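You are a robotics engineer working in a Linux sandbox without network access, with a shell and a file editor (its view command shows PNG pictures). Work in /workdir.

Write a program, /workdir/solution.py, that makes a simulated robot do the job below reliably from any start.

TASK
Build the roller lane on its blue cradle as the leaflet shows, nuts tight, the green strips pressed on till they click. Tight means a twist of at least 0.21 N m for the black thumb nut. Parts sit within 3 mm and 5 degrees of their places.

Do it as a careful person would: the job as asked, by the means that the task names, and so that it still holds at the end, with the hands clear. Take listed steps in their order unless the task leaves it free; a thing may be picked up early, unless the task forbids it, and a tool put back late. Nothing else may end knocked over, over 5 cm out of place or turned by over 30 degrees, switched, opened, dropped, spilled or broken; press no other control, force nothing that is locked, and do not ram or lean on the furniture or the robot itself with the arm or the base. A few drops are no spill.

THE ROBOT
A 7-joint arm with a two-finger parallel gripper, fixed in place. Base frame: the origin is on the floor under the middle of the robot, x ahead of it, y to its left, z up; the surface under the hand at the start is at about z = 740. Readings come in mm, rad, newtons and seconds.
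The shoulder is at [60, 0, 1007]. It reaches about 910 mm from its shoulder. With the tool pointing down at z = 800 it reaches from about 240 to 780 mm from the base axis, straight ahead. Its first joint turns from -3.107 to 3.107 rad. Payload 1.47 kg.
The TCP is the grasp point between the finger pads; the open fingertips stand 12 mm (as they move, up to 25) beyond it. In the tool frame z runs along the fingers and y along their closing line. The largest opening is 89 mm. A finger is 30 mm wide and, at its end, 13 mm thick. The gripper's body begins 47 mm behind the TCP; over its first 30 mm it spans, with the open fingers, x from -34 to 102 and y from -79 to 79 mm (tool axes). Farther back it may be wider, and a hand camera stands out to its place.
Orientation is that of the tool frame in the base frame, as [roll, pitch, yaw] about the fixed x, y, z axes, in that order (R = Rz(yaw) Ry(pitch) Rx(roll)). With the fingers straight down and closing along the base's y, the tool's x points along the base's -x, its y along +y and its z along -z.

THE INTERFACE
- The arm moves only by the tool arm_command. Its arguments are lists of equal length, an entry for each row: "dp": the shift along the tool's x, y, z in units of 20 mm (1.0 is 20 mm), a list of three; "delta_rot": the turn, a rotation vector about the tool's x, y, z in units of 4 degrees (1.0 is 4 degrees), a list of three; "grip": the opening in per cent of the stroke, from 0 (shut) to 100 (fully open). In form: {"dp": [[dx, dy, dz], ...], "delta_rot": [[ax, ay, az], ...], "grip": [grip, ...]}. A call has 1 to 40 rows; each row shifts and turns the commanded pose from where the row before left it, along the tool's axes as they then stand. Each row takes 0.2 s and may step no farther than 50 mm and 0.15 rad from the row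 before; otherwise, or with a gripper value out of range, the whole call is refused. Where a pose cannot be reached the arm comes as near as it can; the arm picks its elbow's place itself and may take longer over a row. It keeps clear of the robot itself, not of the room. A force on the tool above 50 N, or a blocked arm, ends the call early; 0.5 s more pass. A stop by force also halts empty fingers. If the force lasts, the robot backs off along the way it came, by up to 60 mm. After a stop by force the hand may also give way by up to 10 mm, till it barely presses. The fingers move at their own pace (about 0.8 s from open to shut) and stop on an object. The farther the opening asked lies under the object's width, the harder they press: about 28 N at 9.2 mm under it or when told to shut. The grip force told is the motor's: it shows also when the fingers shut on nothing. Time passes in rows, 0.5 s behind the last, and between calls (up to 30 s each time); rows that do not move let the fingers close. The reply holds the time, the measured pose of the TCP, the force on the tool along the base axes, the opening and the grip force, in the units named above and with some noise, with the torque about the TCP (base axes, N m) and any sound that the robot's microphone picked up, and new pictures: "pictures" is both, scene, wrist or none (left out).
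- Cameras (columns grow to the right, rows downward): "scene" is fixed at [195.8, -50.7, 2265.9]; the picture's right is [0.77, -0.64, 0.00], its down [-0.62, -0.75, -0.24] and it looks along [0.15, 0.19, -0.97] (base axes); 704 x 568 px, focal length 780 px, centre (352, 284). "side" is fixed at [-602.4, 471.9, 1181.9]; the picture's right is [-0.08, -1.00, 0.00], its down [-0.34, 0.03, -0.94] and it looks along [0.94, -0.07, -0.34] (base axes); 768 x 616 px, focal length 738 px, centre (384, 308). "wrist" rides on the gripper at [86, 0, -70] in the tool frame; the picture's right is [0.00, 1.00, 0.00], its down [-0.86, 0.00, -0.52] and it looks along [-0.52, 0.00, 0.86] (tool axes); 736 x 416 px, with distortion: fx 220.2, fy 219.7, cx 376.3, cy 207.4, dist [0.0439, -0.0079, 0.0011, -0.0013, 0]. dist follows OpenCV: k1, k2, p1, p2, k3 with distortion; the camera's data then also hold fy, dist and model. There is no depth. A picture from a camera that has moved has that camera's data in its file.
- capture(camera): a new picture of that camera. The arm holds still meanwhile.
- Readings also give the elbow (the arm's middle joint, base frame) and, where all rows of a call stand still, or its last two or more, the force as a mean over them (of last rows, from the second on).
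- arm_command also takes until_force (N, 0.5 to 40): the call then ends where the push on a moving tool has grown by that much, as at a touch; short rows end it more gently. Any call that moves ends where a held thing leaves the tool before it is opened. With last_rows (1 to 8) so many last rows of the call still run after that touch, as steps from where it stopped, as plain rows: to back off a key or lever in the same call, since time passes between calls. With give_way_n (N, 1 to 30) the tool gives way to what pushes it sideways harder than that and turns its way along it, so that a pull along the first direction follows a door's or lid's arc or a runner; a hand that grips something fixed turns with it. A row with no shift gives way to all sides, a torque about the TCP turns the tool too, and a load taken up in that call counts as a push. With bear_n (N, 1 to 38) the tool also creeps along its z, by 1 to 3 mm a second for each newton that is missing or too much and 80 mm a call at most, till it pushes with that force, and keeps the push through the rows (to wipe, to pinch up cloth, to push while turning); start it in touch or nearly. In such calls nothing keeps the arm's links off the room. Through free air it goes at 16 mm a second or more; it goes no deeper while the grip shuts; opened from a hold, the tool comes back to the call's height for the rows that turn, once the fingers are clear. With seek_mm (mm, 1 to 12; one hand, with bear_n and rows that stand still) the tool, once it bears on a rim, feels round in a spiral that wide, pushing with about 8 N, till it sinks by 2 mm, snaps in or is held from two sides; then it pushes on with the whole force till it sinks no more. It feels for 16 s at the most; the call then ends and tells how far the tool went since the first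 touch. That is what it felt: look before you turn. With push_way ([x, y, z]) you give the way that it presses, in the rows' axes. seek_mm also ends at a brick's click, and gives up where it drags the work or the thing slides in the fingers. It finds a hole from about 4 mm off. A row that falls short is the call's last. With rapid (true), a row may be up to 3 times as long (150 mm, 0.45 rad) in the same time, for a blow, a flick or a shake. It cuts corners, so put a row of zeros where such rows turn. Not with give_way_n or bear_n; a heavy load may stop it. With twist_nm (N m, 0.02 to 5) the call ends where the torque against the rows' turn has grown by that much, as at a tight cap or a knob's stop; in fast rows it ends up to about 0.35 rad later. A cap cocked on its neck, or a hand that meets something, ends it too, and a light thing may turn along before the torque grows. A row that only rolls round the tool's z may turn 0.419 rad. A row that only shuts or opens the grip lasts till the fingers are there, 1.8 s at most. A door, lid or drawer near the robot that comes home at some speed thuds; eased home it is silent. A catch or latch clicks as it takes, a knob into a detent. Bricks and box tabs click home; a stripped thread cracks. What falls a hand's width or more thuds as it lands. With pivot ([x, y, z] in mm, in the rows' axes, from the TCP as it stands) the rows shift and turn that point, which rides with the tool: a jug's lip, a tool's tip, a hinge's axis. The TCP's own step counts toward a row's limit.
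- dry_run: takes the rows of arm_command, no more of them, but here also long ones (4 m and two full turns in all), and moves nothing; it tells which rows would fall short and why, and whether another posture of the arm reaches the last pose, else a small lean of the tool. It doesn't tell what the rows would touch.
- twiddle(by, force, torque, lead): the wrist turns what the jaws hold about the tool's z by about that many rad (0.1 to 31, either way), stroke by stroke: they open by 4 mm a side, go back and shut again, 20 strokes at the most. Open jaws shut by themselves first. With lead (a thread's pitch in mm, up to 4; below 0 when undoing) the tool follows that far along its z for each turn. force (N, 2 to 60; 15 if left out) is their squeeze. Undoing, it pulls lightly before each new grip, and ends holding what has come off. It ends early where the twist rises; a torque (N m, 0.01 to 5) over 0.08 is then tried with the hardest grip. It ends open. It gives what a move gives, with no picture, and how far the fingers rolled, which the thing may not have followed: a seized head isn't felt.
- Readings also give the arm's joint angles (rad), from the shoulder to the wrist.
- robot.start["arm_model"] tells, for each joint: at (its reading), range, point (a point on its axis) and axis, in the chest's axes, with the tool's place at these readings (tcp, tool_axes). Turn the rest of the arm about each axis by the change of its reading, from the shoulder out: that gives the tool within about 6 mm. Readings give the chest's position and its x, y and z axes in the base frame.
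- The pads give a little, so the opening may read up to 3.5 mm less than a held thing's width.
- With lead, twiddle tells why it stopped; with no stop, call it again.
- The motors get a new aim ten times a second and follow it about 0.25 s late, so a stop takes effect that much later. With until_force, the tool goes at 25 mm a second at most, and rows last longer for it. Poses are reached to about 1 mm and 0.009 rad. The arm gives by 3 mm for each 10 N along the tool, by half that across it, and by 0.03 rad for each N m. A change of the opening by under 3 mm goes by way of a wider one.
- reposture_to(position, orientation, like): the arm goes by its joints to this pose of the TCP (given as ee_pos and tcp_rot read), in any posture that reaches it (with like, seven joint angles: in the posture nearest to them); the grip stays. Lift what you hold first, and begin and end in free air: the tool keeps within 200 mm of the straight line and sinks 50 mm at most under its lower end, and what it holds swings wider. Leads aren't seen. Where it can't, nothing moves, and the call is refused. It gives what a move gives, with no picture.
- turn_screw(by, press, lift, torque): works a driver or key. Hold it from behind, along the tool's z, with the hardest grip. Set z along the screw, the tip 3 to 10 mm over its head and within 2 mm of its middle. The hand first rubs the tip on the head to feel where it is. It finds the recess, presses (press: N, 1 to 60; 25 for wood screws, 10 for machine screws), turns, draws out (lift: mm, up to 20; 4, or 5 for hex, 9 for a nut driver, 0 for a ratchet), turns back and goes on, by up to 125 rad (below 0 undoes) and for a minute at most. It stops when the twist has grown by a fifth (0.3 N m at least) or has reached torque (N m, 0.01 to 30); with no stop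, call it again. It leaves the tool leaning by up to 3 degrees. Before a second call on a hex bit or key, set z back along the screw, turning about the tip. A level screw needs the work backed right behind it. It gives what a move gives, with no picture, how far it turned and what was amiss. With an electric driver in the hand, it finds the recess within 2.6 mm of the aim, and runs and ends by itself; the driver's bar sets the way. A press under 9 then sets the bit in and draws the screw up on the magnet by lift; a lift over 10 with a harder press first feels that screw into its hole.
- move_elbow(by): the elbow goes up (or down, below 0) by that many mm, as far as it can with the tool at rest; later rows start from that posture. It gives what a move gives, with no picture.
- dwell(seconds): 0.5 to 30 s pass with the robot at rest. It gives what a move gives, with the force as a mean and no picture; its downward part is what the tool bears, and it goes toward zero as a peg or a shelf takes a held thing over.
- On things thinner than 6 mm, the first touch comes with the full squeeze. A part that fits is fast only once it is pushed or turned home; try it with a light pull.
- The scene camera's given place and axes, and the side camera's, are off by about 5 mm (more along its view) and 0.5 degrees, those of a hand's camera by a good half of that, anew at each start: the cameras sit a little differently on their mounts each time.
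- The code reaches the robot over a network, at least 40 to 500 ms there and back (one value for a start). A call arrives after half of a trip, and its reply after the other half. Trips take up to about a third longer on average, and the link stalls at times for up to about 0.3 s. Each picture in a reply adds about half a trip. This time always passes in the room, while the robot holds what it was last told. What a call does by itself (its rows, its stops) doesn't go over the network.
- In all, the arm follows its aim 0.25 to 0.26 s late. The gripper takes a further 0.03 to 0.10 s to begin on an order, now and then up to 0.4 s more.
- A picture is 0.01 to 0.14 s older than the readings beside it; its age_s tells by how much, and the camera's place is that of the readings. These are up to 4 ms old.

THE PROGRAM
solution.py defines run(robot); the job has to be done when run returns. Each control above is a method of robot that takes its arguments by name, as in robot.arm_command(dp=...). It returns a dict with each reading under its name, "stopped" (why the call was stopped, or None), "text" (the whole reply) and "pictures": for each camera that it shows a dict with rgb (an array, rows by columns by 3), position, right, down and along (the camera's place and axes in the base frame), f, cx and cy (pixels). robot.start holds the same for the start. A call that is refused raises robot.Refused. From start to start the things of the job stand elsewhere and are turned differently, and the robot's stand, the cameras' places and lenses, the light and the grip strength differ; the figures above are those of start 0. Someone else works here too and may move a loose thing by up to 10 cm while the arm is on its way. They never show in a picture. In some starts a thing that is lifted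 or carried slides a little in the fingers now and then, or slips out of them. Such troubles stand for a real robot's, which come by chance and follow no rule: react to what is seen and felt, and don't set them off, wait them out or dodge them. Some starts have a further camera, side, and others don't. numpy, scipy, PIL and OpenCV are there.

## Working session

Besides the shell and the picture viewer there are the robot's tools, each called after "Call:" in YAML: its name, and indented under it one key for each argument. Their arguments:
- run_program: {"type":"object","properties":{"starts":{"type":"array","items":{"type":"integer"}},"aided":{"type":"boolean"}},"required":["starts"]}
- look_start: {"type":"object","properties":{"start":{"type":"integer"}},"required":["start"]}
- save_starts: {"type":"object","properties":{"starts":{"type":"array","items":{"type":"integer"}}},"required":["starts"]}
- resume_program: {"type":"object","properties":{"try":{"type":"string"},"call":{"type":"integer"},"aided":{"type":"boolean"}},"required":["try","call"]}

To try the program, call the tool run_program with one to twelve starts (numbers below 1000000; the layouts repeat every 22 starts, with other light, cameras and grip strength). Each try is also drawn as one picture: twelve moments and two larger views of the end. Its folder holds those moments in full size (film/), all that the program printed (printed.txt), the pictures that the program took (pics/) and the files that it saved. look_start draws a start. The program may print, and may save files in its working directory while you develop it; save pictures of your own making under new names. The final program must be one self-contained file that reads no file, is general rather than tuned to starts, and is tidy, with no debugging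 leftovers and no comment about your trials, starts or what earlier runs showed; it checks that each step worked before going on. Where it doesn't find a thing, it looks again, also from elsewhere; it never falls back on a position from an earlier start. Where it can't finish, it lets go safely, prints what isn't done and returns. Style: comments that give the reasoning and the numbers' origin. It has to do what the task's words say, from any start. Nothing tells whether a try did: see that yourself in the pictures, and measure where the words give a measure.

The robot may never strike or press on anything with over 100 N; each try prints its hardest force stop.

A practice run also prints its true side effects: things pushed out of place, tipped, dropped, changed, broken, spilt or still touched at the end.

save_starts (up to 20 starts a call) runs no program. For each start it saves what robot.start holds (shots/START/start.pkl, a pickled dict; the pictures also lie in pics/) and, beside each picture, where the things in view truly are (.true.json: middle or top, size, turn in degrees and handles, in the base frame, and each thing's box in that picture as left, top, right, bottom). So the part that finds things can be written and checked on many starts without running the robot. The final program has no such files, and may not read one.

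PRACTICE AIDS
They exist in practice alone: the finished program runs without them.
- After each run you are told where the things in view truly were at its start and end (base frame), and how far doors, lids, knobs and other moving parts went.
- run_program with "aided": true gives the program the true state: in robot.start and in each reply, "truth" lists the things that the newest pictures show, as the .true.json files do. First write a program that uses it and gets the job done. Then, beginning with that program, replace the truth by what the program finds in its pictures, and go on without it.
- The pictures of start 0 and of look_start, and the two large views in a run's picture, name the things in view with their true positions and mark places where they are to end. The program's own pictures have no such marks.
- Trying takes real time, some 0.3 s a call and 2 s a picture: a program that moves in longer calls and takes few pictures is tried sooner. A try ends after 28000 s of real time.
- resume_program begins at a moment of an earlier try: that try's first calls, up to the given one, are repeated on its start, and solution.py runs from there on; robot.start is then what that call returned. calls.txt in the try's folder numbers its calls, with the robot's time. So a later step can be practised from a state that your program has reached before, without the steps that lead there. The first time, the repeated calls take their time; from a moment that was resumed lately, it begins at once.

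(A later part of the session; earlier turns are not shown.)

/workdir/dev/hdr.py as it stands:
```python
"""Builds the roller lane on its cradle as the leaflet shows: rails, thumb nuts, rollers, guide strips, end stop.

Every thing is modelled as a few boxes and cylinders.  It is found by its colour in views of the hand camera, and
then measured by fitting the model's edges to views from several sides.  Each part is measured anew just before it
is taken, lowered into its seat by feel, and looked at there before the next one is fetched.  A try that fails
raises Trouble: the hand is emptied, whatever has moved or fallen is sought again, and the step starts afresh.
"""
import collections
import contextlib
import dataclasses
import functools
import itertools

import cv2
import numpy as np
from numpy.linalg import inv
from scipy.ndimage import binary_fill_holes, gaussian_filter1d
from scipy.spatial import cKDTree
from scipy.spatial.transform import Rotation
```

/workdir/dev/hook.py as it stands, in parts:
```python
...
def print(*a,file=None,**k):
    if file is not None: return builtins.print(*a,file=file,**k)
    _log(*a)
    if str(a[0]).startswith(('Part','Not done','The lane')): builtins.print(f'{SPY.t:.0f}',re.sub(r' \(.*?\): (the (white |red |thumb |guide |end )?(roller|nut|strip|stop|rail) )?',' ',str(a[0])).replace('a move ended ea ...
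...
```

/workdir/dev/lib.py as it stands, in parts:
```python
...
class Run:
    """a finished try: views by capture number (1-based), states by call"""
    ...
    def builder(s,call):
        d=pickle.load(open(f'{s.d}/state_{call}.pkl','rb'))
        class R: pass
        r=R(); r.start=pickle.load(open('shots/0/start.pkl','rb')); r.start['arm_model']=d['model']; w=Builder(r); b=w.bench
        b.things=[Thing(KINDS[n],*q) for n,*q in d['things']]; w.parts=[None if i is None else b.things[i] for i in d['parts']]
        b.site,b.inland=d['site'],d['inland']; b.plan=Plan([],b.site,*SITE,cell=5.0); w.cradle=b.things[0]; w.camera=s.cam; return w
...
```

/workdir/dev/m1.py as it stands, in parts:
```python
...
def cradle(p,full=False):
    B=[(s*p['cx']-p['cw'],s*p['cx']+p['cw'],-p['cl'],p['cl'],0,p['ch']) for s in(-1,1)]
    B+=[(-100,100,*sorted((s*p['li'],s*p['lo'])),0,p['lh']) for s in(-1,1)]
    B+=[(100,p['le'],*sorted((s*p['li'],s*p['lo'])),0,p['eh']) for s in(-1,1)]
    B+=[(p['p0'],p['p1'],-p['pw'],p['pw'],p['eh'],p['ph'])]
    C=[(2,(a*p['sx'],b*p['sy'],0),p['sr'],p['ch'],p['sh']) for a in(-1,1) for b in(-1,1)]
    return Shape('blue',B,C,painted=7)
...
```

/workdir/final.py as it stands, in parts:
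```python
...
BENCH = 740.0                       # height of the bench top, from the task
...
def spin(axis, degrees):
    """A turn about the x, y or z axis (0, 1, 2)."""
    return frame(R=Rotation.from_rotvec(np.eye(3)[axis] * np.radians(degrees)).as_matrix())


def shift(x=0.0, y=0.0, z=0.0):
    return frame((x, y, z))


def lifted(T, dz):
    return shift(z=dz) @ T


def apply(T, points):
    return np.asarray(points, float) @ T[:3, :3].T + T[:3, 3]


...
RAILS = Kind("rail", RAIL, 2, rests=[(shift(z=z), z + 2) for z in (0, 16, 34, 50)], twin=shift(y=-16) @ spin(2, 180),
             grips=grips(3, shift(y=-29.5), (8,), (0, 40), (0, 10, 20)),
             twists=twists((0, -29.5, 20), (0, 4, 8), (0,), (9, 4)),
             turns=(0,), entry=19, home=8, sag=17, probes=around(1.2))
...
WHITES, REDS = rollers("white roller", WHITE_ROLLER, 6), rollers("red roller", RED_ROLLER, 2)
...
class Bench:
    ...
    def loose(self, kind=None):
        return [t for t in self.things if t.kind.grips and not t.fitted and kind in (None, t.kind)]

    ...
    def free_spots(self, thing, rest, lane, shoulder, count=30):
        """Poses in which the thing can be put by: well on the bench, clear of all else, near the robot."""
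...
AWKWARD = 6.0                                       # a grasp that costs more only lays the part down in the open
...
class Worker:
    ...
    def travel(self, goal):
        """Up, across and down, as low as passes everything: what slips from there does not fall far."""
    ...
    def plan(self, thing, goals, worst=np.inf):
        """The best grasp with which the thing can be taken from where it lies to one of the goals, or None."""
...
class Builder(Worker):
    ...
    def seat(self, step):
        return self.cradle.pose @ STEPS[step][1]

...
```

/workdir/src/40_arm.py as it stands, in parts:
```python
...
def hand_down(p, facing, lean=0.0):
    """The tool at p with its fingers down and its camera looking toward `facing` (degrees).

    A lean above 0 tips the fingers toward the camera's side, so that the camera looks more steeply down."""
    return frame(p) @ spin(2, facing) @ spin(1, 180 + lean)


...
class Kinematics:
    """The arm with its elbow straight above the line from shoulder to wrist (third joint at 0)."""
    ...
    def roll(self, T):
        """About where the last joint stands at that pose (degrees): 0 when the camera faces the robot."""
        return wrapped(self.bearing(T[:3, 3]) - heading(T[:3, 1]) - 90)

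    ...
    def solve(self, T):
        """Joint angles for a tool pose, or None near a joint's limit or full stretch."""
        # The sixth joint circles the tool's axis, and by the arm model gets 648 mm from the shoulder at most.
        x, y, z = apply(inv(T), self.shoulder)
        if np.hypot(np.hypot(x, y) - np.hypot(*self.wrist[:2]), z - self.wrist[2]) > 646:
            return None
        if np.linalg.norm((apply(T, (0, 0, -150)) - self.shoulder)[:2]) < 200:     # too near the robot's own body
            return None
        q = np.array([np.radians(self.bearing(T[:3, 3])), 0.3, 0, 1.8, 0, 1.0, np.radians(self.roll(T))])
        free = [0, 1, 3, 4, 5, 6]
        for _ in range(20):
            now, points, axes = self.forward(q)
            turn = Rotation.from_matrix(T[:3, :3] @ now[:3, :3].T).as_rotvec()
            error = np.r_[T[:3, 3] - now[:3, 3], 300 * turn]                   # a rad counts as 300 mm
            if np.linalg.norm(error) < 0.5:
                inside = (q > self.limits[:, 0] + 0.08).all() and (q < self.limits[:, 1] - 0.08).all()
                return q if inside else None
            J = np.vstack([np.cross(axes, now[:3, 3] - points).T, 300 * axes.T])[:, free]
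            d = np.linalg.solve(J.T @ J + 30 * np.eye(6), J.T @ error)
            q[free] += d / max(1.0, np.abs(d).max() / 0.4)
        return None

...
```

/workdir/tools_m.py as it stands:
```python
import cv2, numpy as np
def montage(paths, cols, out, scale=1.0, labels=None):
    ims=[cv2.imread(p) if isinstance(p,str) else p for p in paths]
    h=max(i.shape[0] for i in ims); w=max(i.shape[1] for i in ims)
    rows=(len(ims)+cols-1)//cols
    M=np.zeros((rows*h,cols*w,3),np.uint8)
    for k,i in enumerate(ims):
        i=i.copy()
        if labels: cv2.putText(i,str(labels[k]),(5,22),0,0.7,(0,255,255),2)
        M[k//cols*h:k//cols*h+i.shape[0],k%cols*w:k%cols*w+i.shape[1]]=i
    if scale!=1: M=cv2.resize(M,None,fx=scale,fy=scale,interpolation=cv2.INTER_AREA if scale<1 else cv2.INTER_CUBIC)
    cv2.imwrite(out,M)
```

```bash
cd /workdir && export OMP_NUM_THREADS=1 OPENBLAS_NUM_THREADS=1 && cat > tmp/r6.py <<'E'
exec(open('dev/lib.py').read())
def trial(name,call,kind,pickf,goals,worst):
    r=Run(name); w=r.builder(call); b=w.bench; kin=w.kin
    t=pickf(b.loose(kind)); t0=time.time(); g=w.plan(t,goals(w,t),worst)
    if g is None: return print(name,'no grasp')
    print(name,'cost',round(g.cost,1),'opening',g.opening,'dir',(inv(t.pose)@g.tool)[:3,2],round(time.time()-t0,1),'s')
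    w.held,w.grip,w.width=t,g.grip,g.width; w.arm.width=g.width; w.arm.aim=lifted(g.tool,20); w.arm.roll=kin.roll(g.tool)
    def move(T,step): print('   move',apply(inv(b.site),T[:3,3]),round(kin.roll(T)),kin.solve(T) is not None); w.arm.aim=T
    w.arm.move=move; w.arm.lower=lambda d:None
    w.travel(lifted(g.goal,35)@g.grip)
trial('032_start274',126,RAILS,lambda L:L[0],lambda w,t:[w.seat(1)],AWKWARD)
trial('032_start268',513,WHITES,lambda L:min(L,key=lambda t:np.linalg.norm(t.middle-(332,665,751))),lambda w,t:[w.seat(8),w.seat(8)@spin(2,180)],AWKWARD)
trial('032_start268',1145,REDS,lambda L:L[0],lambda w,t:w.bench.free_spots(t,shift(z=11),w.cradle.pose,w.kin.shoulder),np.inf)
E
python3 tmp/r6.py; awk 'length>120{print FILENAME": "FNR}' src/*.py; cp -r src bak/src_l
```

```text
032_start274 cost 0.8 opening 21 dir [ 0. -0. -1.] 0.0 s
   move [  2.94 207.97 114.05] -81 True
   move [  4.12 -49.24 114.4 ] 109 True
032_start268 cost 1.4 opening 34 dir [-0.  0. -1.] 0.1 s
   move [-430.3   -72.66  108.31] 57 True
   move [-57.71 -16.08 108.03] 44 True
032_start268 cost 16.7 opening 52 dir [-0.6   0.38 -0.7 ] 4.9 s
   move [-419.08  207.82   98.63] -34 True
   move [193.35 133.12  98.2 ] -55 True
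```

Call:
run_program:
  starts: [280,281,282,283,284,285,286,287,288,289,290,296]

```text
start 280: the program ran to its end; ended at 1760 s after 941 calls; force stops 0; side effects: none; picture: runs/033_start280/film.png
truly, at the start (base frame, mm): blue lane cradle middle [422.0, 200.0, 757.0], turned -45.0 degrees; slotted rail middle [518.0, 319.0, 757.0], turned -46.0 degrees; slotted rail middle [558.0, 388.0, 757.0], turned -45.0 degrees; white roller middle [203.0, 437.0, 762.0], turned 45.0 degrees; white roller middle [76.0, 531.0, 755.0], turned -21.0 degrees; white roller middle [386.0, 626.0, 751.0], turned -115.0 degrees; white roller middle [407.0, 517.0, 751.0], turned 41.0 degrees; red brake roller middle [254.0, 371.0, 758.0], turned 145.0 degrees; white roller middle [139.0, 610.0, 751.0], turned 65.0 degrees; white roller middle [299.0, 555.0, 760.0], turned 136.0 degrees; red brake roller middle [147.0, 313.0, 751.0], turned 156.0 degrees; yellow end stop middle [730.0, 162.0, 782.0], turned -28.0 degrees; green guide strip middle [697.0, 14.0, 751.0], turned 45.0 degrees; green guide strip middle [722.0, -12.0, 751.0], turned 45.0 degrees; black thumb nut middle [727.0, -82.0, 762.0], turned -145.0 degrees; black thumb nut middle [694.0, 242.0, 762.0], turned -59.0 degrees
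truly, at the end (base frame, mm): blue lane cradle middle [416.0, 198.0, 757.0], turned -46.0 degrees; slotted rail middle [442.0, 274.0, 773.0], turned -46.0 degrees; slotted rail middle [339.0, 174.0, 773.0], turned 134.0 degrees; white roller middle [294.0, 325.0, 777.0], turned 44.0 degrees; white roller middle [431.0, 180.0, 777.0], turned -136.0 degrees; white roller middle [376.0, 238.0, 777.0], turned -136.0 degrees; white roller middle [321.0, 297.0, 777.0], turned 44.0 degrees; red brake roller middle [403.0, 209.0, 777.0], turned 44.0 degrees; white roller middle [460.0, 153.0, 777.0], turned 44.0 degrees; white roller middle [350.0, 268.0, 777.0], turned 44.0 degrees; red brake roller middle [486.0, 122.0, 777.0], turned 44.0 degrees; yellow end stop middle [514.0, 96.0, 781.0], turned -46.0 degrees; green guide strip middle [426.0, 259.0, 795.0], turned -46.0 degrees; green guide strip middle [355.0, 189.0, 795.0], turned -46.0 degrees; black thumb nut middle [378.0, 351.0, 781.0], turned -98.0 degrees; black thumb nut middle [517.0, 207.0, 781.0], turned -111.0 degrees
695 Part 5 was not under the hand.
1112 Part 9 row 2: the held thing left the tool; the commanded po
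1525 Part 15 does not sit right.
1760 The lane is built.

start 281: the program ran to its end; ended at 1543 s after 819 calls; force stops 0; side effects: none; picture: runs/033_start281/film.png
truly, at the start (base frame, mm): blue lane cradle middle [351.0, 271.0, 757.0], turned -45.0 degrees; slotted rail middle [432.0, 404.0, 757.0], turned -45.0 degrees; slotted rail middle [525.0, 410.0, 757.0], turned 138.0 degrees; white roller middle [45.0, 645.0, 751.0], turned -66.0 degrees; white roller middle [63.0, 549.0, 762.0], turned 45.0 degrees; white roller middle [89.0, 380.0, 751.0], turned 156.0 degrees; white roller middle [197.0, 619.0, 762.0], turned 45.0 degrees; red brake roller middle [96.0, 517.0, 762.0], turned 45.0 degrees; white roller middle [145.0, 433.0, 760.0], turned 144.0 degrees; white roller middle [290.0, 658.0, 751.0], turned -37.0 degrees; red brake roller middle [230.0, 586.0, 762.0], turned 45.0 degrees; yellow end stop middle [586.0, 214.0, 782.0], turned -46.0 degrees; green guide strip middle [623.0, 77.0, 751.0], turned 38.0 degrees; green guide strip middle [747.0, 44.0, 751.0], turned -138.0 degrees; black thumb nut middle [505.0, 97.0, 762.0], turned 34.0 degrees; black thumb nut middle [735.0, 319.0, 762.0], turned -125.0 degrees
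truly, at the end (base frame, mm): blue lane cradle middle [351.0, 269.0, 757.0], turned -45.0 degrees; slotted rail middle [375.0, 347.0, 773.0], turned -45.0 degrees; slotted rail middle [274.0, 244.0, 773.0], turned 135.0 degrees; white roller middle [311.0, 310.0, 777.0], turned -134.0 degrees; white roller middle [283.0, 338.0, 777.0], turned 46.0 degrees; white roller middle [226.0, 394.0, 777.0], turned 46.0 degrees; white roller middle [254.0, 366.0, 777.0], turned 45.0 degrees; red brake roller middle [424.0, 197.0, 777.0], turned 46.0 degrees; white roller middle [395.0, 225.0, 777.0], turned 45.0 degrees; white roller middle [368.0, 254.0, 777.0], turned -134.0 degrees; red brake roller middle [339.0, 281.0, 777.0], turned 46.0 degrees; yellow end stop middle [451.0, 170.0, 781.0], turned -44.0 degrees; green guide strip middle [360.0, 331.0, 795.0], turned 135.0 degrees; green guide strip middle [289.0, 260.0, 795.0], turned -45.0 degrees; black thumb nut middle [451.0, 281.0, 781.0], turned 15.0 degrees; black thumb nut middle [309.0, 422.0, 781.0], turned -116.0 degrees
1220 Part 13 had to be laid down and taken anew.
1543 The lane is built.

start 282: the program ran to its end; ended at 1576 s after 897 calls; force stops 0; side effects: none; picture: runs/033_start282/film.png
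truly, at the start (base frame, mm): blue lane cradle middle [440.0, -7.0, 757.0], turned -90.0 degrees; slotted rail middle [595.0, 44.0, 757.0], turned -89.0 degrees; slotted rail middle [701.0, 3.0, 757.0], turned -87.0 degrees; white roller middle [413.0, 210.0, 751.0], turned 178.0 degrees; white roller middle [700.0, 321.0, 751.0], turned 154.0 degrees; white roller middle [577.0, 256.0, 762.0], turned 0.0 degrees; white roller middle [577.0, 348.0, 762.0], turned 0.0 degrees; red brake roller middle [433.0, 348.0, 762.0], turned 0.0 degrees; white roller middle [407.0, 465.0, 751.0], turned -146.0 degrees; white roller middle [563.0, 453.0, 751.0], turned 19.0 degrees; red brake roller middle [577.0, 302.0, 762.0], turned 0.0 degrees; yellow end stop middle [523.0, -252.0, 782.0], turned -61.0 degrees; green guide strip middle [500.0, -325.0, 751.0], turned 0.0 degrees; green guide strip middle [603.0, -394.0, 751.0], turned 177.0 degrees; black thumb nut middle [621.0, -226.0, 762.0], turned -82.0 degrees; black thumb nut middle [616.0, -172.0, 762.0], turned 114.0 degrees
truly, at the end (base frame, mm): blue lane cradle middle [439.0, -7.0, 757.0], turned -90.0 degrees; slotted rail middle [511.0, 30.0, 773.0], turned -90.0 degrees; slotted rail middle [367.0, 30.0, 773.0], turned 90.0 degrees; white roller middle [439.0, 90.0, 777.0], turned -180.0 degrees; white roller middle [439.0, 50.0, 777.0], turned -180.0 degrees; white roller middle [440.0, 170.0, 777.0], turned 0.0 degrees; white roller middle [439.0, 130.0, 777.0], turned 0.0 degrees; red brake roller middle [439.0, -110.0, 777.0], turned 0.0 degrees; white roller middle [440.0, -30.0, 777.0], turned -180.0 degrees; white roller middle [439.0, -71.0, 777.0], turned 0.0 degrees; red brake roller middle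 [441.0, 9.0, 777.0], turned 0.0 degrees; yellow end stop middle [439.0, -149.0, 781.0], turned -90.0 degrees; green guide strip middle [389.0, 30.0, 795.0], turned -90.0 degrees; green guide strip middle [489.0, 30.0, 795.0], turned -90.0 degrees; black thumb nut middle [518.0, -70.0, 781.0], turned -97.0 degrees; black thumb nut middle [518.0, 130.0, 781.0], turned -112.0 degrees
425 Part 4 is not in the fingers.
803 Part 6 was not under the hand.
1576 The lane is built.

start 283: the program ran to its end; ended at 1582 s after 901 calls; force stops 0; side effects: none; picture: runs/033_start283/film.png
truly, at the start (base frame, mm): blue lane cradle middle [422.0, 341.0, 757.0], turned -45.0 degrees; slotted rail middle [512.0, 471.0, 757.0], turned -48.0 degrees; slotted rail middle [585.0, 514.0, 757.0], turned -43.0 degrees; white roller middle [69.0, 657.0, 751.0], turned 104.0 degrees; white roller middle [90.0, 515.0, 751.0], turned 125.0 degrees; white roller middle [345.0, 630.0, 762.0], turned 45.0 degrees; white roller middle [148.0, 773.0, 751.0], turned -14.0 degrees; red brake roller middle [178.0, 593.0, 762.0], turned 45.0 degrees; white roller middle [251.0, 437.0, 751.0], turned -130.0 degrees; white roller middle [247.0, 727.0, 762.0], turned 45.0 degrees; red brake roller middle [312.0, 662.0, 762.0], turned 45.0 degrees; yellow end stop middle [717.0, 279.0, 782.0], turned -42.0 degrees; green guide strip middle [706.0, 177.0, 751.0], turned 46.0 degrees; green guide strip middle [797.0, 133.0, 751.0], turned -124.0 degrees; black thumb nut middle [479.0, 129.0, 762.0], turned -163.0 degrees; black thumb nut middle [595.0, 170.0, 762.0], turned 74.0 degrees
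truly, at the end (base frame, mm): blue lane cradle middle [421.0, 342.0, 757.0], turned -45.0 degrees; slotted rail middle [446.0, 419.0, 773.0], turned -45.0 degrees; slotted rail middle [343.0, 318.0, 773.0], turned 135.0 degrees; white roller middle [381.0, 383.0, 777.0], turned 45.0 degrees; white roller middle [325.0, 439.0, 777.0], turned 45.0 degrees; white roller middle [295.0, 467.0, 777.0], turned 45.0 degrees; white roller middle [464.0, 297.0, 777.0], turned -136.0 degrees; red brake roller middle [494.0, 270.0, 777.0], turned 44.0 degrees; white roller middle [436.0, 326.0, 777.0], turned -136.0 degrees; white roller middle [352.0, 410.0, 777.0], turned 45.0 degrees; red brake roller middle [409.0, 355.0, 777.0], turned 45.0 degrees; yellow end stop middle [520.0, 241.0, 781.0], turned -45.0 degrees; green guide strip middle [430.0, 403.0, 795.0], turned 135.0 degrees; green guide strip middle [359.0, 333.0, 795.0], turned -45.0 degrees; black thumb nut middle [268.0, 383.0, 781.0], turned -154.0 degrees; black thumb nut middle [381.0, 495.0, 781.0], turned 44.0 degrees
744 Part 6 was not under the hand.
1290 Part 13 had to be laid down and taken anew.
1582 The lane is built.

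start 284: the program ran to its end; ended at 1752 s after 1032 calls; force stops 0; side effects: none; picture: runs/033_start284/film.png
truly, at the start (base frame, mm): blue lane cradle middle [387.0, 235.0, 757.0], turned -45.0 degrees; slotted rail middle [458.0, 370.0, 757.0], turned -46.0 degrees; slotted rail middle [558.0, 429.0, 757.0], turned 146.0 degrees; white roller middle [99.0, 364.0, 751.0], turned -21.0 degrees; white roller middle [120.0, 595.0, 757.0], turned 137.0 degrees; white roller middle [176.0, 685.0, 751.0], turned 64.0 degrees; white roller middle [333.0, 651.0, 751.0], turned 116.0 degrees; red brake roller middle [171.0, 423.0, 760.0], turned -14.0 degrees; white roller middle [216.0, 321.0, 751.0], turned 46.0 degrees; white roller middle [34.0, 523.0, 751.0], turned 55.0 degrees; red brake roller middle [265.0, 551.0, 762.0], turned 45.0 degrees; yellow end stop middle [639.0, 194.0, 782.0], turned -30.0 degrees; green guide strip middle [690.0, 91.0, 751.0], turned 46.0 degrees; green guide strip middle [697.0, 8.0, 751.0], turned -123.0 degrees; black thumb nut middle [718.0, 272.0, 762.0], turned 65.0 degrees; black thumb nut middle [563.0, 34.0, 762.0], turned -68.0 degrees
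truly, at the end (base frame, mm): blue lane cradle middle [386.0, 234.0, 757.0], turned -45.0 degrees; slotted rail middle [411.0, 311.0, 773.0], turned -45.0 degrees; slotted rail middle [309.0, 210.0, 773.0], turned 135.0 degrees; white roller middle [262.0, 361.0, 777.0], turned -136.0 degrees; white roller middle [290.0, 332.0, 777.0], turned 44.0 degrees; white roller middle [403.0, 218.0, 777.0], turned 44.0 degrees; white roller middle [317.0, 302.0, 777.0], turned 44.0 degrees; red brake roller middle [374.0, 247.0, 777.0], turned 45.0 degrees; white roller middle [346.0, 274.0, 777.0], turned 45.0 degrees; white roller middle [431.0, 190.0, 777.0], turned 44.0 degrees; red brake roller middle [458.0, 161.0, 777.0], turned 44.0 degrees; yellow end stop middle [486.0, 134.0, 781.0], turned -45.0 degrees; green guide strip middle [396.0, 296.0, 795.0], turned -45.0 degrees; green guide strip middle [324.0, 225.0, 795.0], turned 135.0 degrees; black thumb nut middle [346.0, 387.0, 781.0], turned 46.0 degrees; black thumb nut middle [375.0, 134.0, 781.0], turned -117.0 degrees
422 Part 4 was not under the hand.
458 Part 4 row 2: the held thing left the tool; the commanded po
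1257 Part 12 was not under the hand.
1377 Part 13 had to be laid down and taken anew.
1524 Part 15 was not under the hand.
1640 Part 16 was not under the hand.
1752 The lane is built.

start 285: the program ran to its end; ended at 1501 s after 887 calls; force stops 0; side effects: none; picture: runs/033_start285/film.png
truly, at the start (base frame, mm): blue lane cradle middle [390.0, -7.0, 757.0], turned -90.0 degrees; slotted rail middle [541.0, 30.0, 757.0], turned -90.0 degrees; slotted rail middle [619.0, 30.0, 757.0], turned -90.0 degrees; white roller middle [530.0, 478.0, 751.0], turned -120.0 degrees; white roller middle [354.0, 434.0, 758.0], turned -79.0 degrees; white roller middle [527.0, 256.0, 762.0], turned 0.0 degrees; white roller middle [620.0, 262.0, 751.0], turned -82.0 degrees; red brake roller middle [304.0, 445.0, 751.0], turned 88.0 degrees; white roller middle [306.0, 225.0, 751.0], turned 125.0 degrees; white roller middle [527.0, 394.0, 762.0], turned 0.0 degrees; red brake roller middle [442.0, 202.0, 751.0], turned -9.0 degrees; yellow end stop middle [581.0, -203.0, 782.0], turned -73.0 degrees; green guide strip middle [465.0, -347.0, 751.0], turned 1.0 degrees; green guide strip middle [420.0, -483.0, 751.0], turned 20.0 degrees; black thumb nut middle [341.0, -205.0, 762.0], turned 90.0 degrees; black thumb nut middle [463.0, -255.0, 762.0], turned 176.0 degrees
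truly, at the end (base frame, mm): blue lane cradle middle [388.0, -5.0, 757.0], turned -89.0 degrees; slotted rail middle [459.0, 32.0, 773.0], turned -89.0 degrees; slotted rail middle [316.0, 32.0, 773.0], turned 91.0 degrees; white roller middle [388.0, 52.0, 777.0], turned -180.0 degrees; white roller middle [387.0, 92.0, 777.0], turned -180.0 degrees; white roller middle [386.0, 172.0, 777.0], turned 1.0 degrees; white roller middle [388.0, -68.0, 777.0], turned -180.0 degrees; red brake roller middle [390.0, -109.0, 777.0], turned 0.0 degrees; white roller middle [387.0, -28.0, 777.0], turned 0.0 degrees; white roller middle [386.0, 132.0, 777.0], turned 1.0 degrees; red brake roller middle [388.0, 12.0, 777.0], turned 0.0 degrees; yellow end stop middle [389.0, -146.0, 781.0], turned -89.0 degrees; green guide strip middle [437.0, 32.0, 795.0], turned 91.0 degrees; green guide strip middle [337.0, 32.0, 795.0], turned 91.0 degrees; black thumb nut middle [307.0, 131.0, 781.0], turned 104.0 degrees; black thumb nut middle [465.0, 133.0, 781.0], turned -169.0 degrees
1260 Part 14 was not under the hand.
1501 The lane is built.

start 286: the program ran to its end; ended at 1442 s after 898 calls; force stops 0; side effects: none; picture: runs/033_start286/film.png
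truly, at the start (base frame, mm): blue lane cradle middle [387.0, 235.0, 757.0], turned -45.0 degrees; slotted rail middle [467.0, 368.0, 757.0], turned -45.0 degrees; slotted rail middle [524.0, 417.0, 757.0], turned 131.0 degrees; white roller middle [57.0, 564.0, 751.0], turned 73.0 degrees; white roller middle [70.0, 427.0, 751.0], turned 136.0 degrees; white roller middle [298.0, 518.0, 762.0], turned 45.0 degrees; white roller middle [233.0, 583.0, 762.0], turned 45.0 degrees; red brake roller middle [154.0, 692.0, 751.0], turned 0.0 degrees; white roller middle [249.0, 371.0, 751.0], turned -91.0 degrees; white roller middle [200.0, 616.0, 762.0], turned 45.0 degrees; red brake roller middle [360.0, 637.0, 751.0], turned 65.0 degrees; yellow end stop middle [584.0, 134.0, 782.0], turned -46.0 degrees; green guide strip middle [755.0, -68.0, 751.0], turned -125.0 degrees; green guide strip middle [762.0, 77.0, 751.0], turned 49.0 degrees; black thumb nut middle [627.0, 205.0, 762.0], turned 126.0 degrees; black thumb nut middle [497.0, 32.0, 762.0], turned 39.0 degrees
truly, at the end (base frame, mm): blue lane cradle middle [385.0, 232.0, 757.0], turned -46.0 degrees; slotted rail middle [411.0, 308.0, 773.0], turned -46.0 degrees; slotted rail middle [307.0, 210.0, 773.0], turned 134.0 degrees; white roller middle [400.0, 216.0, 777.0], turned 43.0 degrees; white roller middle [428.0, 187.0, 777.0], turned 43.0 degrees; white roller middle [262.0, 360.0, 777.0], turned 43.0 degrees; white roller middle [289.0, 330.0, 777.0], turned 43.0 degrees; red brake roller middle [457.0, 159.0, 777.0], turned 43.0 degrees; white roller middle [345.0, 274.0, 777.0], turned -137.0 degrees; white roller middle [318.0, 303.0, 777.0], turned 44.0 degrees; red brake roller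 middle [373.0, 245.0, 777.0], turned 43.0 degrees; yellow end stop middle [482.0, 130.0, 781.0], turned -46.0 degrees; green guide strip middle [322.0, 225.0, 795.0], turned 134.0 degrees; green guide strip middle [396.0, 293.0, 795.0], turned -46.0 degrees; black thumb nut middle [485.0, 242.0, 781.0], turned 47.0 degrees; black thumb nut middle [233.0, 277.0, 781.0], turned 51.0 degrees
287 Part 3 was not under the hand.
1170 Part 13 had to be laid down and taken anew.
1442 The lane is built.

start 287: the program ran to its end; ended at 1553 s after 844 calls; force stops 0; side effects: none; picture: runs/033_start287/film.png
truly, at the start (base frame, mm): blue lane cradle middle [440.0, -7.0, 757.0], turned -90.0 degrees; slotted rail middle [593.0, 51.0, 757.0], turned -95.0 degrees; slotted rail middle [671.0, 50.0, 757.0], turned -91.0 degrees; white roller middle [330.0, 305.0, 751.0], turned -87.0 degrees; white roller middle [406.0, 467.0, 751.0], turned -131.0 degrees; white roller middle [577.0, 256.0, 762.0], turned 0.0 degrees; white roller middle [598.0, 348.0, 760.0], turned -100.0 degrees; red brake roller middle [433.0, 348.0, 762.0], turned 0.0 degrees; white roller middle [453.0, 188.0, 751.0], turned 161.0 degrees; white roller middle [577.0, 490.0, 751.0], turned 166.0 degrees; red brake roller middle [677.0, 364.0, 751.0], turned -97.0 degrees; yellow end stop middle [492.0, -231.0, 782.0], turned -53.0 degrees; green guide strip middle [532.0, -323.0, 751.0], turned -4.0 degrees; green guide strip middle [572.0, -379.0, 751.0], turned 5.0 degrees; black thumb nut middle [385.0, -237.0, 762.0], turned -122.0 degrees; black thumb nut middle [490.0, -447.0, 762.0], turned 175.0 degrees
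truly, at the end (base frame, mm): blue lane cradle middle [439.0, -7.0, 757.0], turned -90.0 degrees; slotted rail middle [510.0, 30.0, 773.0], turned -90.0 degrees; slotted rail middle [367.0, 29.0, 773.0], turned 90.0 degrees; white roller middle [437.0, 130.0, 777.0], turned -180.0 degrees; white roller middle [439.0, 50.0, 777.0], turned -180.0 degrees; white roller middle [437.0, 169.0, 777.0], turned 0.0 degrees; white roller middle [437.0, -70.0, 777.0], turned -180.0 degrees; red brake roller middle [438.0, 10.0, 777.0], turned 0.0 degrees; white roller middle [438.0, 90.0, 777.0], turned -180.0 degrees; white roller middle [439.0, -30.0, 777.0], turned -180.0 degrees; red brake roller middle [439.0, -110.0, 777.0], turned -180.0 degrees; yellow end stop middle [439.0, -149.0, 781.0], turned -90.0 degrees; green guide strip middle [489.0, 30.0, 795.0], turned 90.0 degrees; green guide strip middle [388.0, 29.0, 795.0], turned 90.0 degrees; black thumb nut middle [359.0, 129.0, 781.0], turned -115.0 degrees; black thumb nut middle [360.0, -71.0, 781.0], turned -172.0 degrees
244 Part 2 was not under the hand.
1553 The lane is built.

start 288: the program ran to its end; ended at 1516 s after 883 calls; force stops 0; side effects: none; picture: runs/033_start288/film.png
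truly, at the start (base frame, mm): blue lane cradle middle [352.0, 341.0, 757.0], turned -45.0 degrees; slotted rail middle [436.0, 481.0, 757.0], turned -49.0 degrees; slotted rail middle [566.0, 506.0, 757.0], turned 134.0 degrees; white roller middle [128.0, 555.0, 762.0], turned 45.0 degrees; white roller middle [17.0, 698.0, 751.0], turned 103.0 degrees; white roller middle [262.0, 624.0, 762.0], turned 45.0 degrees; white roller middle [194.0, 465.0, 751.0], turned -126.0 degrees; red brake roller middle [19.0, 524.0, 751.0], turned 140.0 degrees; white roller middle [183.0, 688.0, 760.0], turned -63.0 degrees; white roller middle [136.0, 799.0, 751.0], turned -138.0 degrees; red brake roller middle [253.0, 766.0, 751.0], turned 123.0 degrees; yellow end stop middle [669.0, 310.0, 782.0], turned -48.0 degrees; green guide strip middle [735.0, 52.0, 751.0], turned 35.0 degrees; green guide strip middle [719.0, 157.0, 751.0], turned 49.0 degrees; black thumb nut middle [521.0, 184.0, 762.0], turned 62.0 degrees; black thumb nut middle [595.0, 236.0, 762.0], turned -118.0 degrees
truly, at the end (base frame, mm): blue lane cradle middle [351.0, 339.0, 757.0], turned -44.0 degrees; slotted rail middle [375.0, 416.0, 773.0], turned -44.0 degrees; slotted rail middle [275.0, 313.0, 773.0], turned 136.0 degrees; white roller middle [225.0, 463.0, 777.0], turned 45.0 degrees; white roller middle [369.0, 324.0, 777.0], turned 46.0 degrees; white roller middle [254.0, 434.0, 777.0], turned 46.0 degrees; white roller middle [311.0, 379.0, 777.0], turned -134.0 degrees; red brake roller middle [340.0, 350.0, 777.0], turned 46.0 degrees; white roller middle [284.0, 408.0, 777.0], turned -134.0 degrees; white roller middle [397.0, 295.0, 777.0], turned -134.0 degrees; red brake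 roller middle [426.0, 267.0, 777.0], turned 46.0 degrees; yellow end stop middle [452.0, 241.0, 781.0], turned -44.0 degrees; green guide strip middle [290.0, 329.0, 795.0], turned 136.0 degrees; green guide strip middle [360.0, 401.0, 795.0], turned 136.0 degrees; black thumb nut middle [198.0, 379.0, 781.0], turned 75.0 degrees; black thumb nut middle [341.0, 239.0, 781.0], turned -136.0 degrees
1280 Part 14 had to be laid down and taken anew.
1516 The lane is built.

start 289: the program ran to its end; ended at 1840 s after 1062 calls; force stops 0; side effects: none; picture: runs/033_start289/film.png
truly, at the start (base frame, mm): blue lane cradle middle [387.0, 235.0, 757.0], turned -45.0 degrees; slotted rail middle [481.0, 336.0, 757.0], turned 137.0 degrees; slotted rail middle [517.0, 421.0, 757.0], turned -45.0 degrees; white roller middle [163.0, 449.0, 762.0], turned 45.0 degrees; white roller middle [19.0, 472.0, 751.0], turned 130.0 degrees; white roller middle [253.0, 392.0, 751.0], turned -116.0 degrees; white roller middle [344.0, 642.0, 751.0], turned 94.0 degrees; red brake roller middle [33.0, 576.0, 751.0], turned 126.0 degrees; white roller middle [196.0, 416.0, 762.0], turned 45.0 degrees; white roller middle [104.0, 640.0, 751.0], turned -35.0 degrees; red brake roller middle [319.0, 516.0, 760.0], turned -41.0 degrees; yellow end stop middle [679.0, 187.0, 782.0], turned -37.0 degrees; green guide strip middle [716.0, 138.0, 751.0], turned -132.0 degrees; green guide strip middle [734.0, 27.0, 751.0], turned 49.0 degrees; black thumb nut middle [729.0, -76.0, 762.0], turned 104.0 degrees; black thumb nut middle [697.0, 285.0, 762.0], turned 31.0 degrees
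truly, at the end (base frame, mm): blue lane cradle middle [381.0, 232.0, 757.0], turned -47.0 degrees; slotted rail middle [408.0, 308.0, 773.0], turned -47.0 degrees; slotted rail middle [303.0, 211.0, 773.0], turned 132.0 degrees; white roller middle [288.0, 332.0, 777.0], turned 43.0 degrees; white roller middle [424.0, 185.0, 777.0], turned 42.0 degrees; white roller middle [342.0, 274.0, 777.0], turned -137.0 degrees; white roller middle [315.0, 303.0, 777.0], turned 43.0 degrees; red brake roller middle [370.0, 245.0, 777.0], turned 43.0 degrees; white roller middle [261.0, 363.0, 777.0], turned 43.0 degrees; white roller middle [397.0, 216.0, 777.0], turned 42.0 degrees; red brake roller middle [451.0, 156.0, 777.0], turned -138.0 degrees; yellow end stop middle [477.0, 128.0, 781.0], turned -47.0 degrees; green guide strip middle [392.0, 293.0, 795.0], turned 133.0 degrees; green guide strip middle [319.0, 226.0, 795.0], turned -48.0 degrees; black thumb nut middle [366.0, 132.0, 781.0], turned 83.0 degrees; black thumb nut middle [346.0, 386.0, 781.0], turned 6.0 degrees
440 Part 4 row 3: the held thing left the tool; the commanded po
870 Part 6 had to be laid down and taken anew.
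1320 Part 12 was not under the hand.
1604 Part 16 row 7: the held thing left the tool; the commanded p
1840 The lane is built.

start 290: the program ran to its end; ended at 1496 s after 914 calls; force stops 0; side effects: none; picture: runs/033_start290/film.png
truly, at the start (base frame, mm): blue lane cradle middle [390.0, 193.0, 757.0], turned -90.0 degrees; slotted rail middle [538.0, 195.0, 757.0], turned -95.0 degrees; slotted rail middle [634.0, 202.0, 757.0], turned -94.0 degrees; white roller middle [410.0, 503.0, 760.0], turned 78.0 degrees; white roller middle [383.0, 594.0, 762.0], turned 0.0 degrees; white roller middle [287.0, 532.0, 751.0], turned -97.0 degrees; white roller middle [651.0, 537.0, 751.0], turned -143.0 degrees; red brake roller middle [490.0, 678.0, 751.0], turned -79.0 degrees; white roller middle [388.0, 395.0, 751.0], turned -155.0 degrees; white roller middle [332.0, 665.0, 751.0], turned -168.0 degrees; red brake roller middle [603.0, 656.0, 751.0], turned 110.0 degrees; yellow end stop middle [516.0, -97.0, 782.0], turned -114.0 degrees; green guide strip middle [487.0, -244.0, 751.0], turned 11.0 degrees; green guide strip middle [472.0, -177.0, 751.0], turned -1.0 degrees; black thumb nut middle [350.0, -22.0, 762.0], turned -83.0 degrees; black thumb nut middle [436.0, 0.0, 762.0], turned -76.0 degrees
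truly, at the end (base frame, mm): blue lane cradle middle [389.0, 192.0, 757.0], turned -90.0 degrees; slotted rail middle [461.0, 229.0, 773.0], turned -90.0 degrees; slotted rail middle [317.0, 229.0, 773.0], turned 90.0 degrees; white roller middle [389.0, 129.0, 777.0], turned 0.0 degrees; white roller middle [390.0, 329.0, 777.0], turned 0.0 degrees; white roller middle [390.0, 369.0, 777.0], turned -180.0 degrees; white roller middle [390.0, 169.0, 777.0], turned -180.0 degrees; red brake roller middle [389.0, 209.0, 777.0], turned -180.0 degrees; white roller middle [389.0, 289.0, 777.0], turned -180.0 degrees; white roller middle [390.0, 249.0, 777.0], turned -180.0 degrees; red brake roller middle [390.0, 89.0, 777.0], turned 0.0 degrees; yellow end stop middle [390.0, 51.0, 781.0], turned -90.0 degrees; green guide strip middle [339.0, 229.0, 795.0], turned 90.0 degrees; green guide strip middle [440.0, 229.0, 795.0], turned 90.0 degrees; black thumb nut middle [310.0, 329.0, 781.0], turned -72.0 degrees; black thumb nut middle [468.0, 129.0, 781.0], turned -88.0 degrees
269 Part 3 was not under the hand.
1157 Part 13 had to be laid down and taken anew.
1272 Part 14 had to be laid down and taken anew.
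1496 The lane is built.

start 296: the program ran to its end; ended at 797 s after 469 calls; force stops 0; side effects: none; picture: runs/033_start296/film.png
truly, at the start (base frame, mm): blue lane cradle middle [340.0, 43.0, 757.0], turned -90.0 degrees; slotted rail middle [494.0, 89.0, 757.0], turned -91.0 degrees; slotted rail middle [569.0, 80.0, 757.0], turned -90.0 degrees; white roller middle [333.0, 352.0, 762.0], turned 0.0 degrees; white roller middle [457.0, 405.0, 760.0], turned -100.0 degrees; white roller middle [477.0, 306.0, 762.0], turned 0.0 degrees; white roller middle [241.0, 287.0, 751.0], turned -76.0 degrees; red brake roller middle [333.0, 398.0, 762.0], turned 0.0 degrees; white roller middle [324.0, 537.0, 751.0], turned 146.0 degrees; white roller middle [467.0, 542.0, 751.0], turned 123.0 degrees; red brake roller middle [396.0, 243.0, 751.0], turned -158.0 degrees; yellow end stop middle [521.0, -144.0, 782.0], turned -114.0 degrees; green guide strip middle [409.0, -452.0, 751.0], turned -15.0 degrees; green guide strip middle [574.0, -265.0, 751.0], turned -178.0 degrees; black thumb nut middle [252.0, -233.0, 762.0], turned 162.0 degrees; black thumb nut middle [367.0, -331.0, 762.0], turned 39.0 degrees
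truly, at the end (base frame, mm): blue lane cradle middle [339.0, 42.0, 757.0], turned -90.0 degrees; slotted rail middle [410.0, 79.0, 773.0], turned -90.0 degrees; slotted rail middle [267.0, 80.0, 773.0], turned 90.0 degrees; white roller middle [333.0, 352.0, 762.0], turned 0.0 degrees; white roller middle [457.0, 405.0, 760.0], turned -100.0 degrees; white roller middle [477.0, 306.0, 762.0], turned 0.0 degrees; white roller middle [478.0, -327.0, 751.0], turned -180.0 degrees; red brake roller middle [333.0, 398.0, 762.0], turned 0.0 degrees; white roller middle [324.0, 537.0, 751.0], turned 146.0 degrees; white roller middle [467.0, 542.0, 751.0], turned 123.0 degrees; red brake roller middle [479.0, -217.0, 751.0], turned -180.0 degrees; yellow end stop middle [521.0, -144.0, 782.0], turned -114.0 degrees; green guide strip middle [409.0, -452.0, 751.0], turned -15.0 degrees; green guide strip middle [574.0, -265.0, 751.0], turned -178.0 degrees; black thumb nut middle [259.0, -20.0, 788.0], turned -139.0 degrees; black thumb nut middle [367.0, -331.0, 762.0], turned 39.0 degrees
282 Part 2 was not under the hand.
671 Part 5 there is no clear way.
678 Part 5 there is no clear way.
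685 Part 5 there is no clear way.
713 Part 5 there is no clear way.
721 Part 5 there is no clear way.
750 Part 5 there is no clear way.
758 Part 5 there is no clear way.
766 Part 5 there is no clear way.
773 Part 5 there is no clear way.
780 Part 5 there is no clear way.
788 Part 5 there is no clear way.
795 Part 5 there is no clear way.
797 Not done: parts 5 (thumb nut), 6 (thumb nut), 7 (white rolle
```

```bash
cd /workdir && export OMP_NUM_THREADS=1 OPENBLAS_NUM_THREADS=1; grep -B9 -A4 -m1 "Part 5" runs/033_start296/log.txt | cut -c1-150; grep -B14 -A14 "Part 15" runs/033_start280/log.txt | cut -c1-170; cat > tmp/r7.py <<'E'
src=open('dev/lib.py').read()
exec(src)
import inspect
code=open('src/40_arm.py').read().replace('[:2]) < 200','[:2]) < 0').replace('return q if inside else None','return q')
exec(code)
kin=Kinematics(pickle.load(open('shots/0/start.pkl','rb')))
for z in (60,80,105,150):
    print(z,[(r,kin.solve(hand_down((60+r,0,BENCH+z),180))[[1,3,5]].round(2).tolist()) for r in (170,180,190,200,220)])
E
python3 tmp/r7.py; grep -h "q3=" runs/030_start252/moves.txt | grep twid | cut -c1-220
```

```text
638 #341 p70   measure 3 thumb nut [310.6 -91.2   0.1] y0.0 p0.0 r-0.0 m0.82 moved 0.7 
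638 #341 p70   follow 3 tray [-302.3   66.    -1.1] y0.7 p-0.4 r-0.3 m0.64 moved 3.7 
642 #344 p71   follow 1 thumb nut [310.7 -91.3   0.1] y0.0 p0.0 r-0.0 m1.00 moved 0.1 
642 #344 p71   measure 4 thumb nut [310.6 -91.2   0.1] y0.0 p0.0 r-0.0 m0.89 moved 0.0 
651 #351 p71   feel False [311.  -92.1  19.6] y-149.9 p0.1 r-0.2 F [-0.4, 0.2, -0.1] M [0.0, 0.01, -0.01]
659 #356 p71   feel False [ 97.8 -83.7  48.7] y-90.5 p0.1 r0.1 F [-0.2, 0.0, 0.1] M [-0.02, 0.02, 0.0]
659 #357 p72   slide [ 0.  0. -1.] 0 deg planned 
659 #357 p72   cradle match 0.73 share 0.51
667 #362 p72   feel True [ 97.7 -83.8  26.5] y-90.6 p0.1 r0.1 F [0.5, -0.2, -3.1] M [-0.01, -0.02, -0.02]
Part 5 (thumb nut): there is no clear way.
676 #371 p75   follow 3 cradle [-1.7 -4.  -0.6] y-0.3 p0.0 r-0.0 m0.62 moved 0.3 
676 #371 p75 ==== STEP 5 thumb nut
Part 5 (thumb nut): there is no clear way.
684 #378 p78   follow 3 cradle [-1.8 -3.9 -0.7] y-0.3 p0.2 r-0.0 m0.62 moved 0.2 
1453 #736 p152   follow 1 red roller [-240.5 -111.5   11.4] y20.9 p0.0 r-0.0 m0.91 moved 0.2 
1453 #736 p152   measure 4 red roller [-240.3 -111.4   11.4] y21.0 p0.0 r-0.0 m0.94 moved 0.0 
1462 #743 p152   feel False [-239.3 -111.3   31.4] y21.0 p0.0 r0.1 F [-0.6, 0.2, -1.1] M [0.0, 0.03, 0.0]
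1472 #747 p152   feel False [136.   -6.5  70.2] y-91.4 p0.1 r0.2 F [0.6, -0.7, -0.9] M [0.0, 0.0, 0.0]
1472 #748 p153   slide [ 0.  0. -2.] 1 deg planned 
1472 #748 p153   cradle match 0.61 share 0.20
1482 #752 p153   feel True [137.   -6.9  40.1] y-91.4 p-0.0 r0.4 F [1.3, 1.0, 0.5] M [0.03, -0.12, -0.01]
1485 #753 p153   feel True [136.9  -6.9  39.4] y-91.3 p-0.4 r0.4 F [0.7, 1.1, 1.6] M [0.04, -0.03, 0.01]
1495 #761 p156   measure 3 red roller [135.7  -9.3  37.5] y-91.2 p-0.0 r0.0 m0.85 moved 1.7 
1495 #761 p156 ==== STEP 15 guide strip
1508 #773 p162   follow 6 cradle [-3.9 -3.8 -0. ] y-1.6 p0.4 r-0.2 m0.65 moved 0.1 
1508 #773 p162   measure 6 white roller [-139.4   -1.4   45.8] y83.9 p9.4 r0.2 m0.80 moved 9.8 
1518 #779 p165   measure 3 white roller [-139.5   -1.3   46.2] y84.0 p9.3 r-0.1 m0.91 moved 11.3 
1525 #785 p168   measure 3 white roller [-139.6   -1.5   46. ] y84.0 p9.0 r-0.2 m0.91 moved 0.3 
Part 15 (guide strip): the white roller does not sit right.
1534 #791 p171   follow 3 cradle [-3.9 -3.7  0. ] y-1.6 p0.4 r-0.2 m0.75 moved 0.1 
1534 #791 p171 ==== STEP 7 white roller
1534 #791 p171 PICK white roller [-139.6   -1.5   46. ] y84.0 p9.0 r-0.2
1543 #799 p174   measure 3 white roller [-139.3   -1.    47. ] y83.9 p9.4 r-0.1 m0.86 moved 1.1 
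1543 #799 p174   plan white roller [ 4.4  6.1 18.7] dir [-0.17, -0.3, -0.94] 34 cost 4.8 roll 18 0.5s
1547 #802 p175   follow 1 white roller [-139.6   -1.6   47. ] y84.2 p9.4 r-0.1 m0.90 moved 0.6 
1547 #802 p175   measure 4 white roller [-139.3   -1.    46.9] y83.9 p9.7 r-0.2 m0.88 moved 0.1 
1557 #808 p175   feel False [-139.4   -0.4   67.5] y84.1 p9.6 r-17.8 F [-0.2, -0.8, 0.1] M [0.0, 0.03, 0.0]
1562 #811 p175   feel False [-143.9    0.2   67.8] y88.6 p0.1 r-0.4 F [-0.2, 0.2, -0.9] M [0.01, 0.01, -0.02]
1562 #812 p176   slide [0. 0. 0.] 1 deg planned 
1562 #812 p176   cradle match 0.45 share 0.10
1571 #815 p176   feel True [-143.     1.8   39. ] y88.4 p0.2 r-0.4 F [0.5, -0.7, 1.2] M [0.04, -0.01, 0.02]
1573 #816 p176   feel True [-143.     2.    38.8] y88.4 p0.1 r-0.4 F [0.9, 0.0, 0.7] M [0.01, -0.03, 0.02]
1582 #824 p179   measure 3 white roller [-143.8    0.5   37.7] y88.7 p0.0 r-0.0 m0.90 moved 1.7 
60 [(170, [-0.99, 3.27, 0.86]), (180, [-0.89, 3.24, 0.79]), (190, [-0.8, 3.21, 0.73]), (200, [-0.72, 3.17, 0.69]), (220, [-0.59, 3.11, 0.62])]
80 [(170, [-1.09, 3.24, 0.99]), (180, [-0.99, 3.21, 0.92]), (190, [-0.9, 3.18, 0.87]), (200, [-0.82, 3.15, 0.82]), (220, [-0.68, 3.08, 0.74])]
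105 [(170, [-1.16, 3.18, 1.12]), (180, [-1.07, 3.16, 1.06]), (190, [-0.99, 3.13, 1.0]), (200, [-0.92, 3.1, 0.95]), (220, [-0.78, 3.05, 0.87])]
150 [(170, [-1.22, 3.07, 1.29]), (180, [-1.14, 3.05, 1.24]), (190, [-1.08, 3.03, 1.19]), (200, [-1.01, 3.01, 1.15]), (220, [-0.89, 2.96, 1.07])]
502.5 #253 twid n=0 {'by': 20, 'force': 15, 'torque': 0.31, 'lead': 1.25} p=[261.0, 180.4, 818.6] F=[-0.4, 0.0, -0.5] M=[-0.01, 0.03, 0.0] w=44.9 q3=0.35 q7=-0.48 ['fingers rolled: 0.367', 'strokes: 2', 'stopped: the twi
748.7 #370 twid n=0 {'by': 20, 'force': 15, 'torque': 0.31, 'lead': 1.25} p=[418.0, -20.4, 817.9] F=[0.2, -0.2, 0.7] M=[0.03, -0.01, 0.03] w=45.0 q3=0.05 q7=-2.35 ['fingers rolled: 5.725', 'strokes: 5', 'stopped: the twi
913.0 #445 twid n=0 {'by': 20, 'force': 15, 'torque': 0.31, 'lead': 1.25} p=[259.8, -20.5, 818.4] F=[-0.4, -0.4, -0.8] M=[0.03, -0.01, 0.0] w=45.6 q3=-0.27 q7=-0.34 ['fingers rolled: 0.367', 'strokes: 2', 'stopped: the t
1151.8 #565 twid n=0 {'by': 20, 'force': 15, 'torque': 0.31, 'lead': 1.25} p=[417.4, 179.0, 820.1] F=[0.0, -0.2, -0.4] M=[0.0, 0.02, 0.0] w=44.6 q3=0.26 q7=-0.56 ['fingers rolled: 0.262', 'strokes: 2', 'stopped: the twis
```

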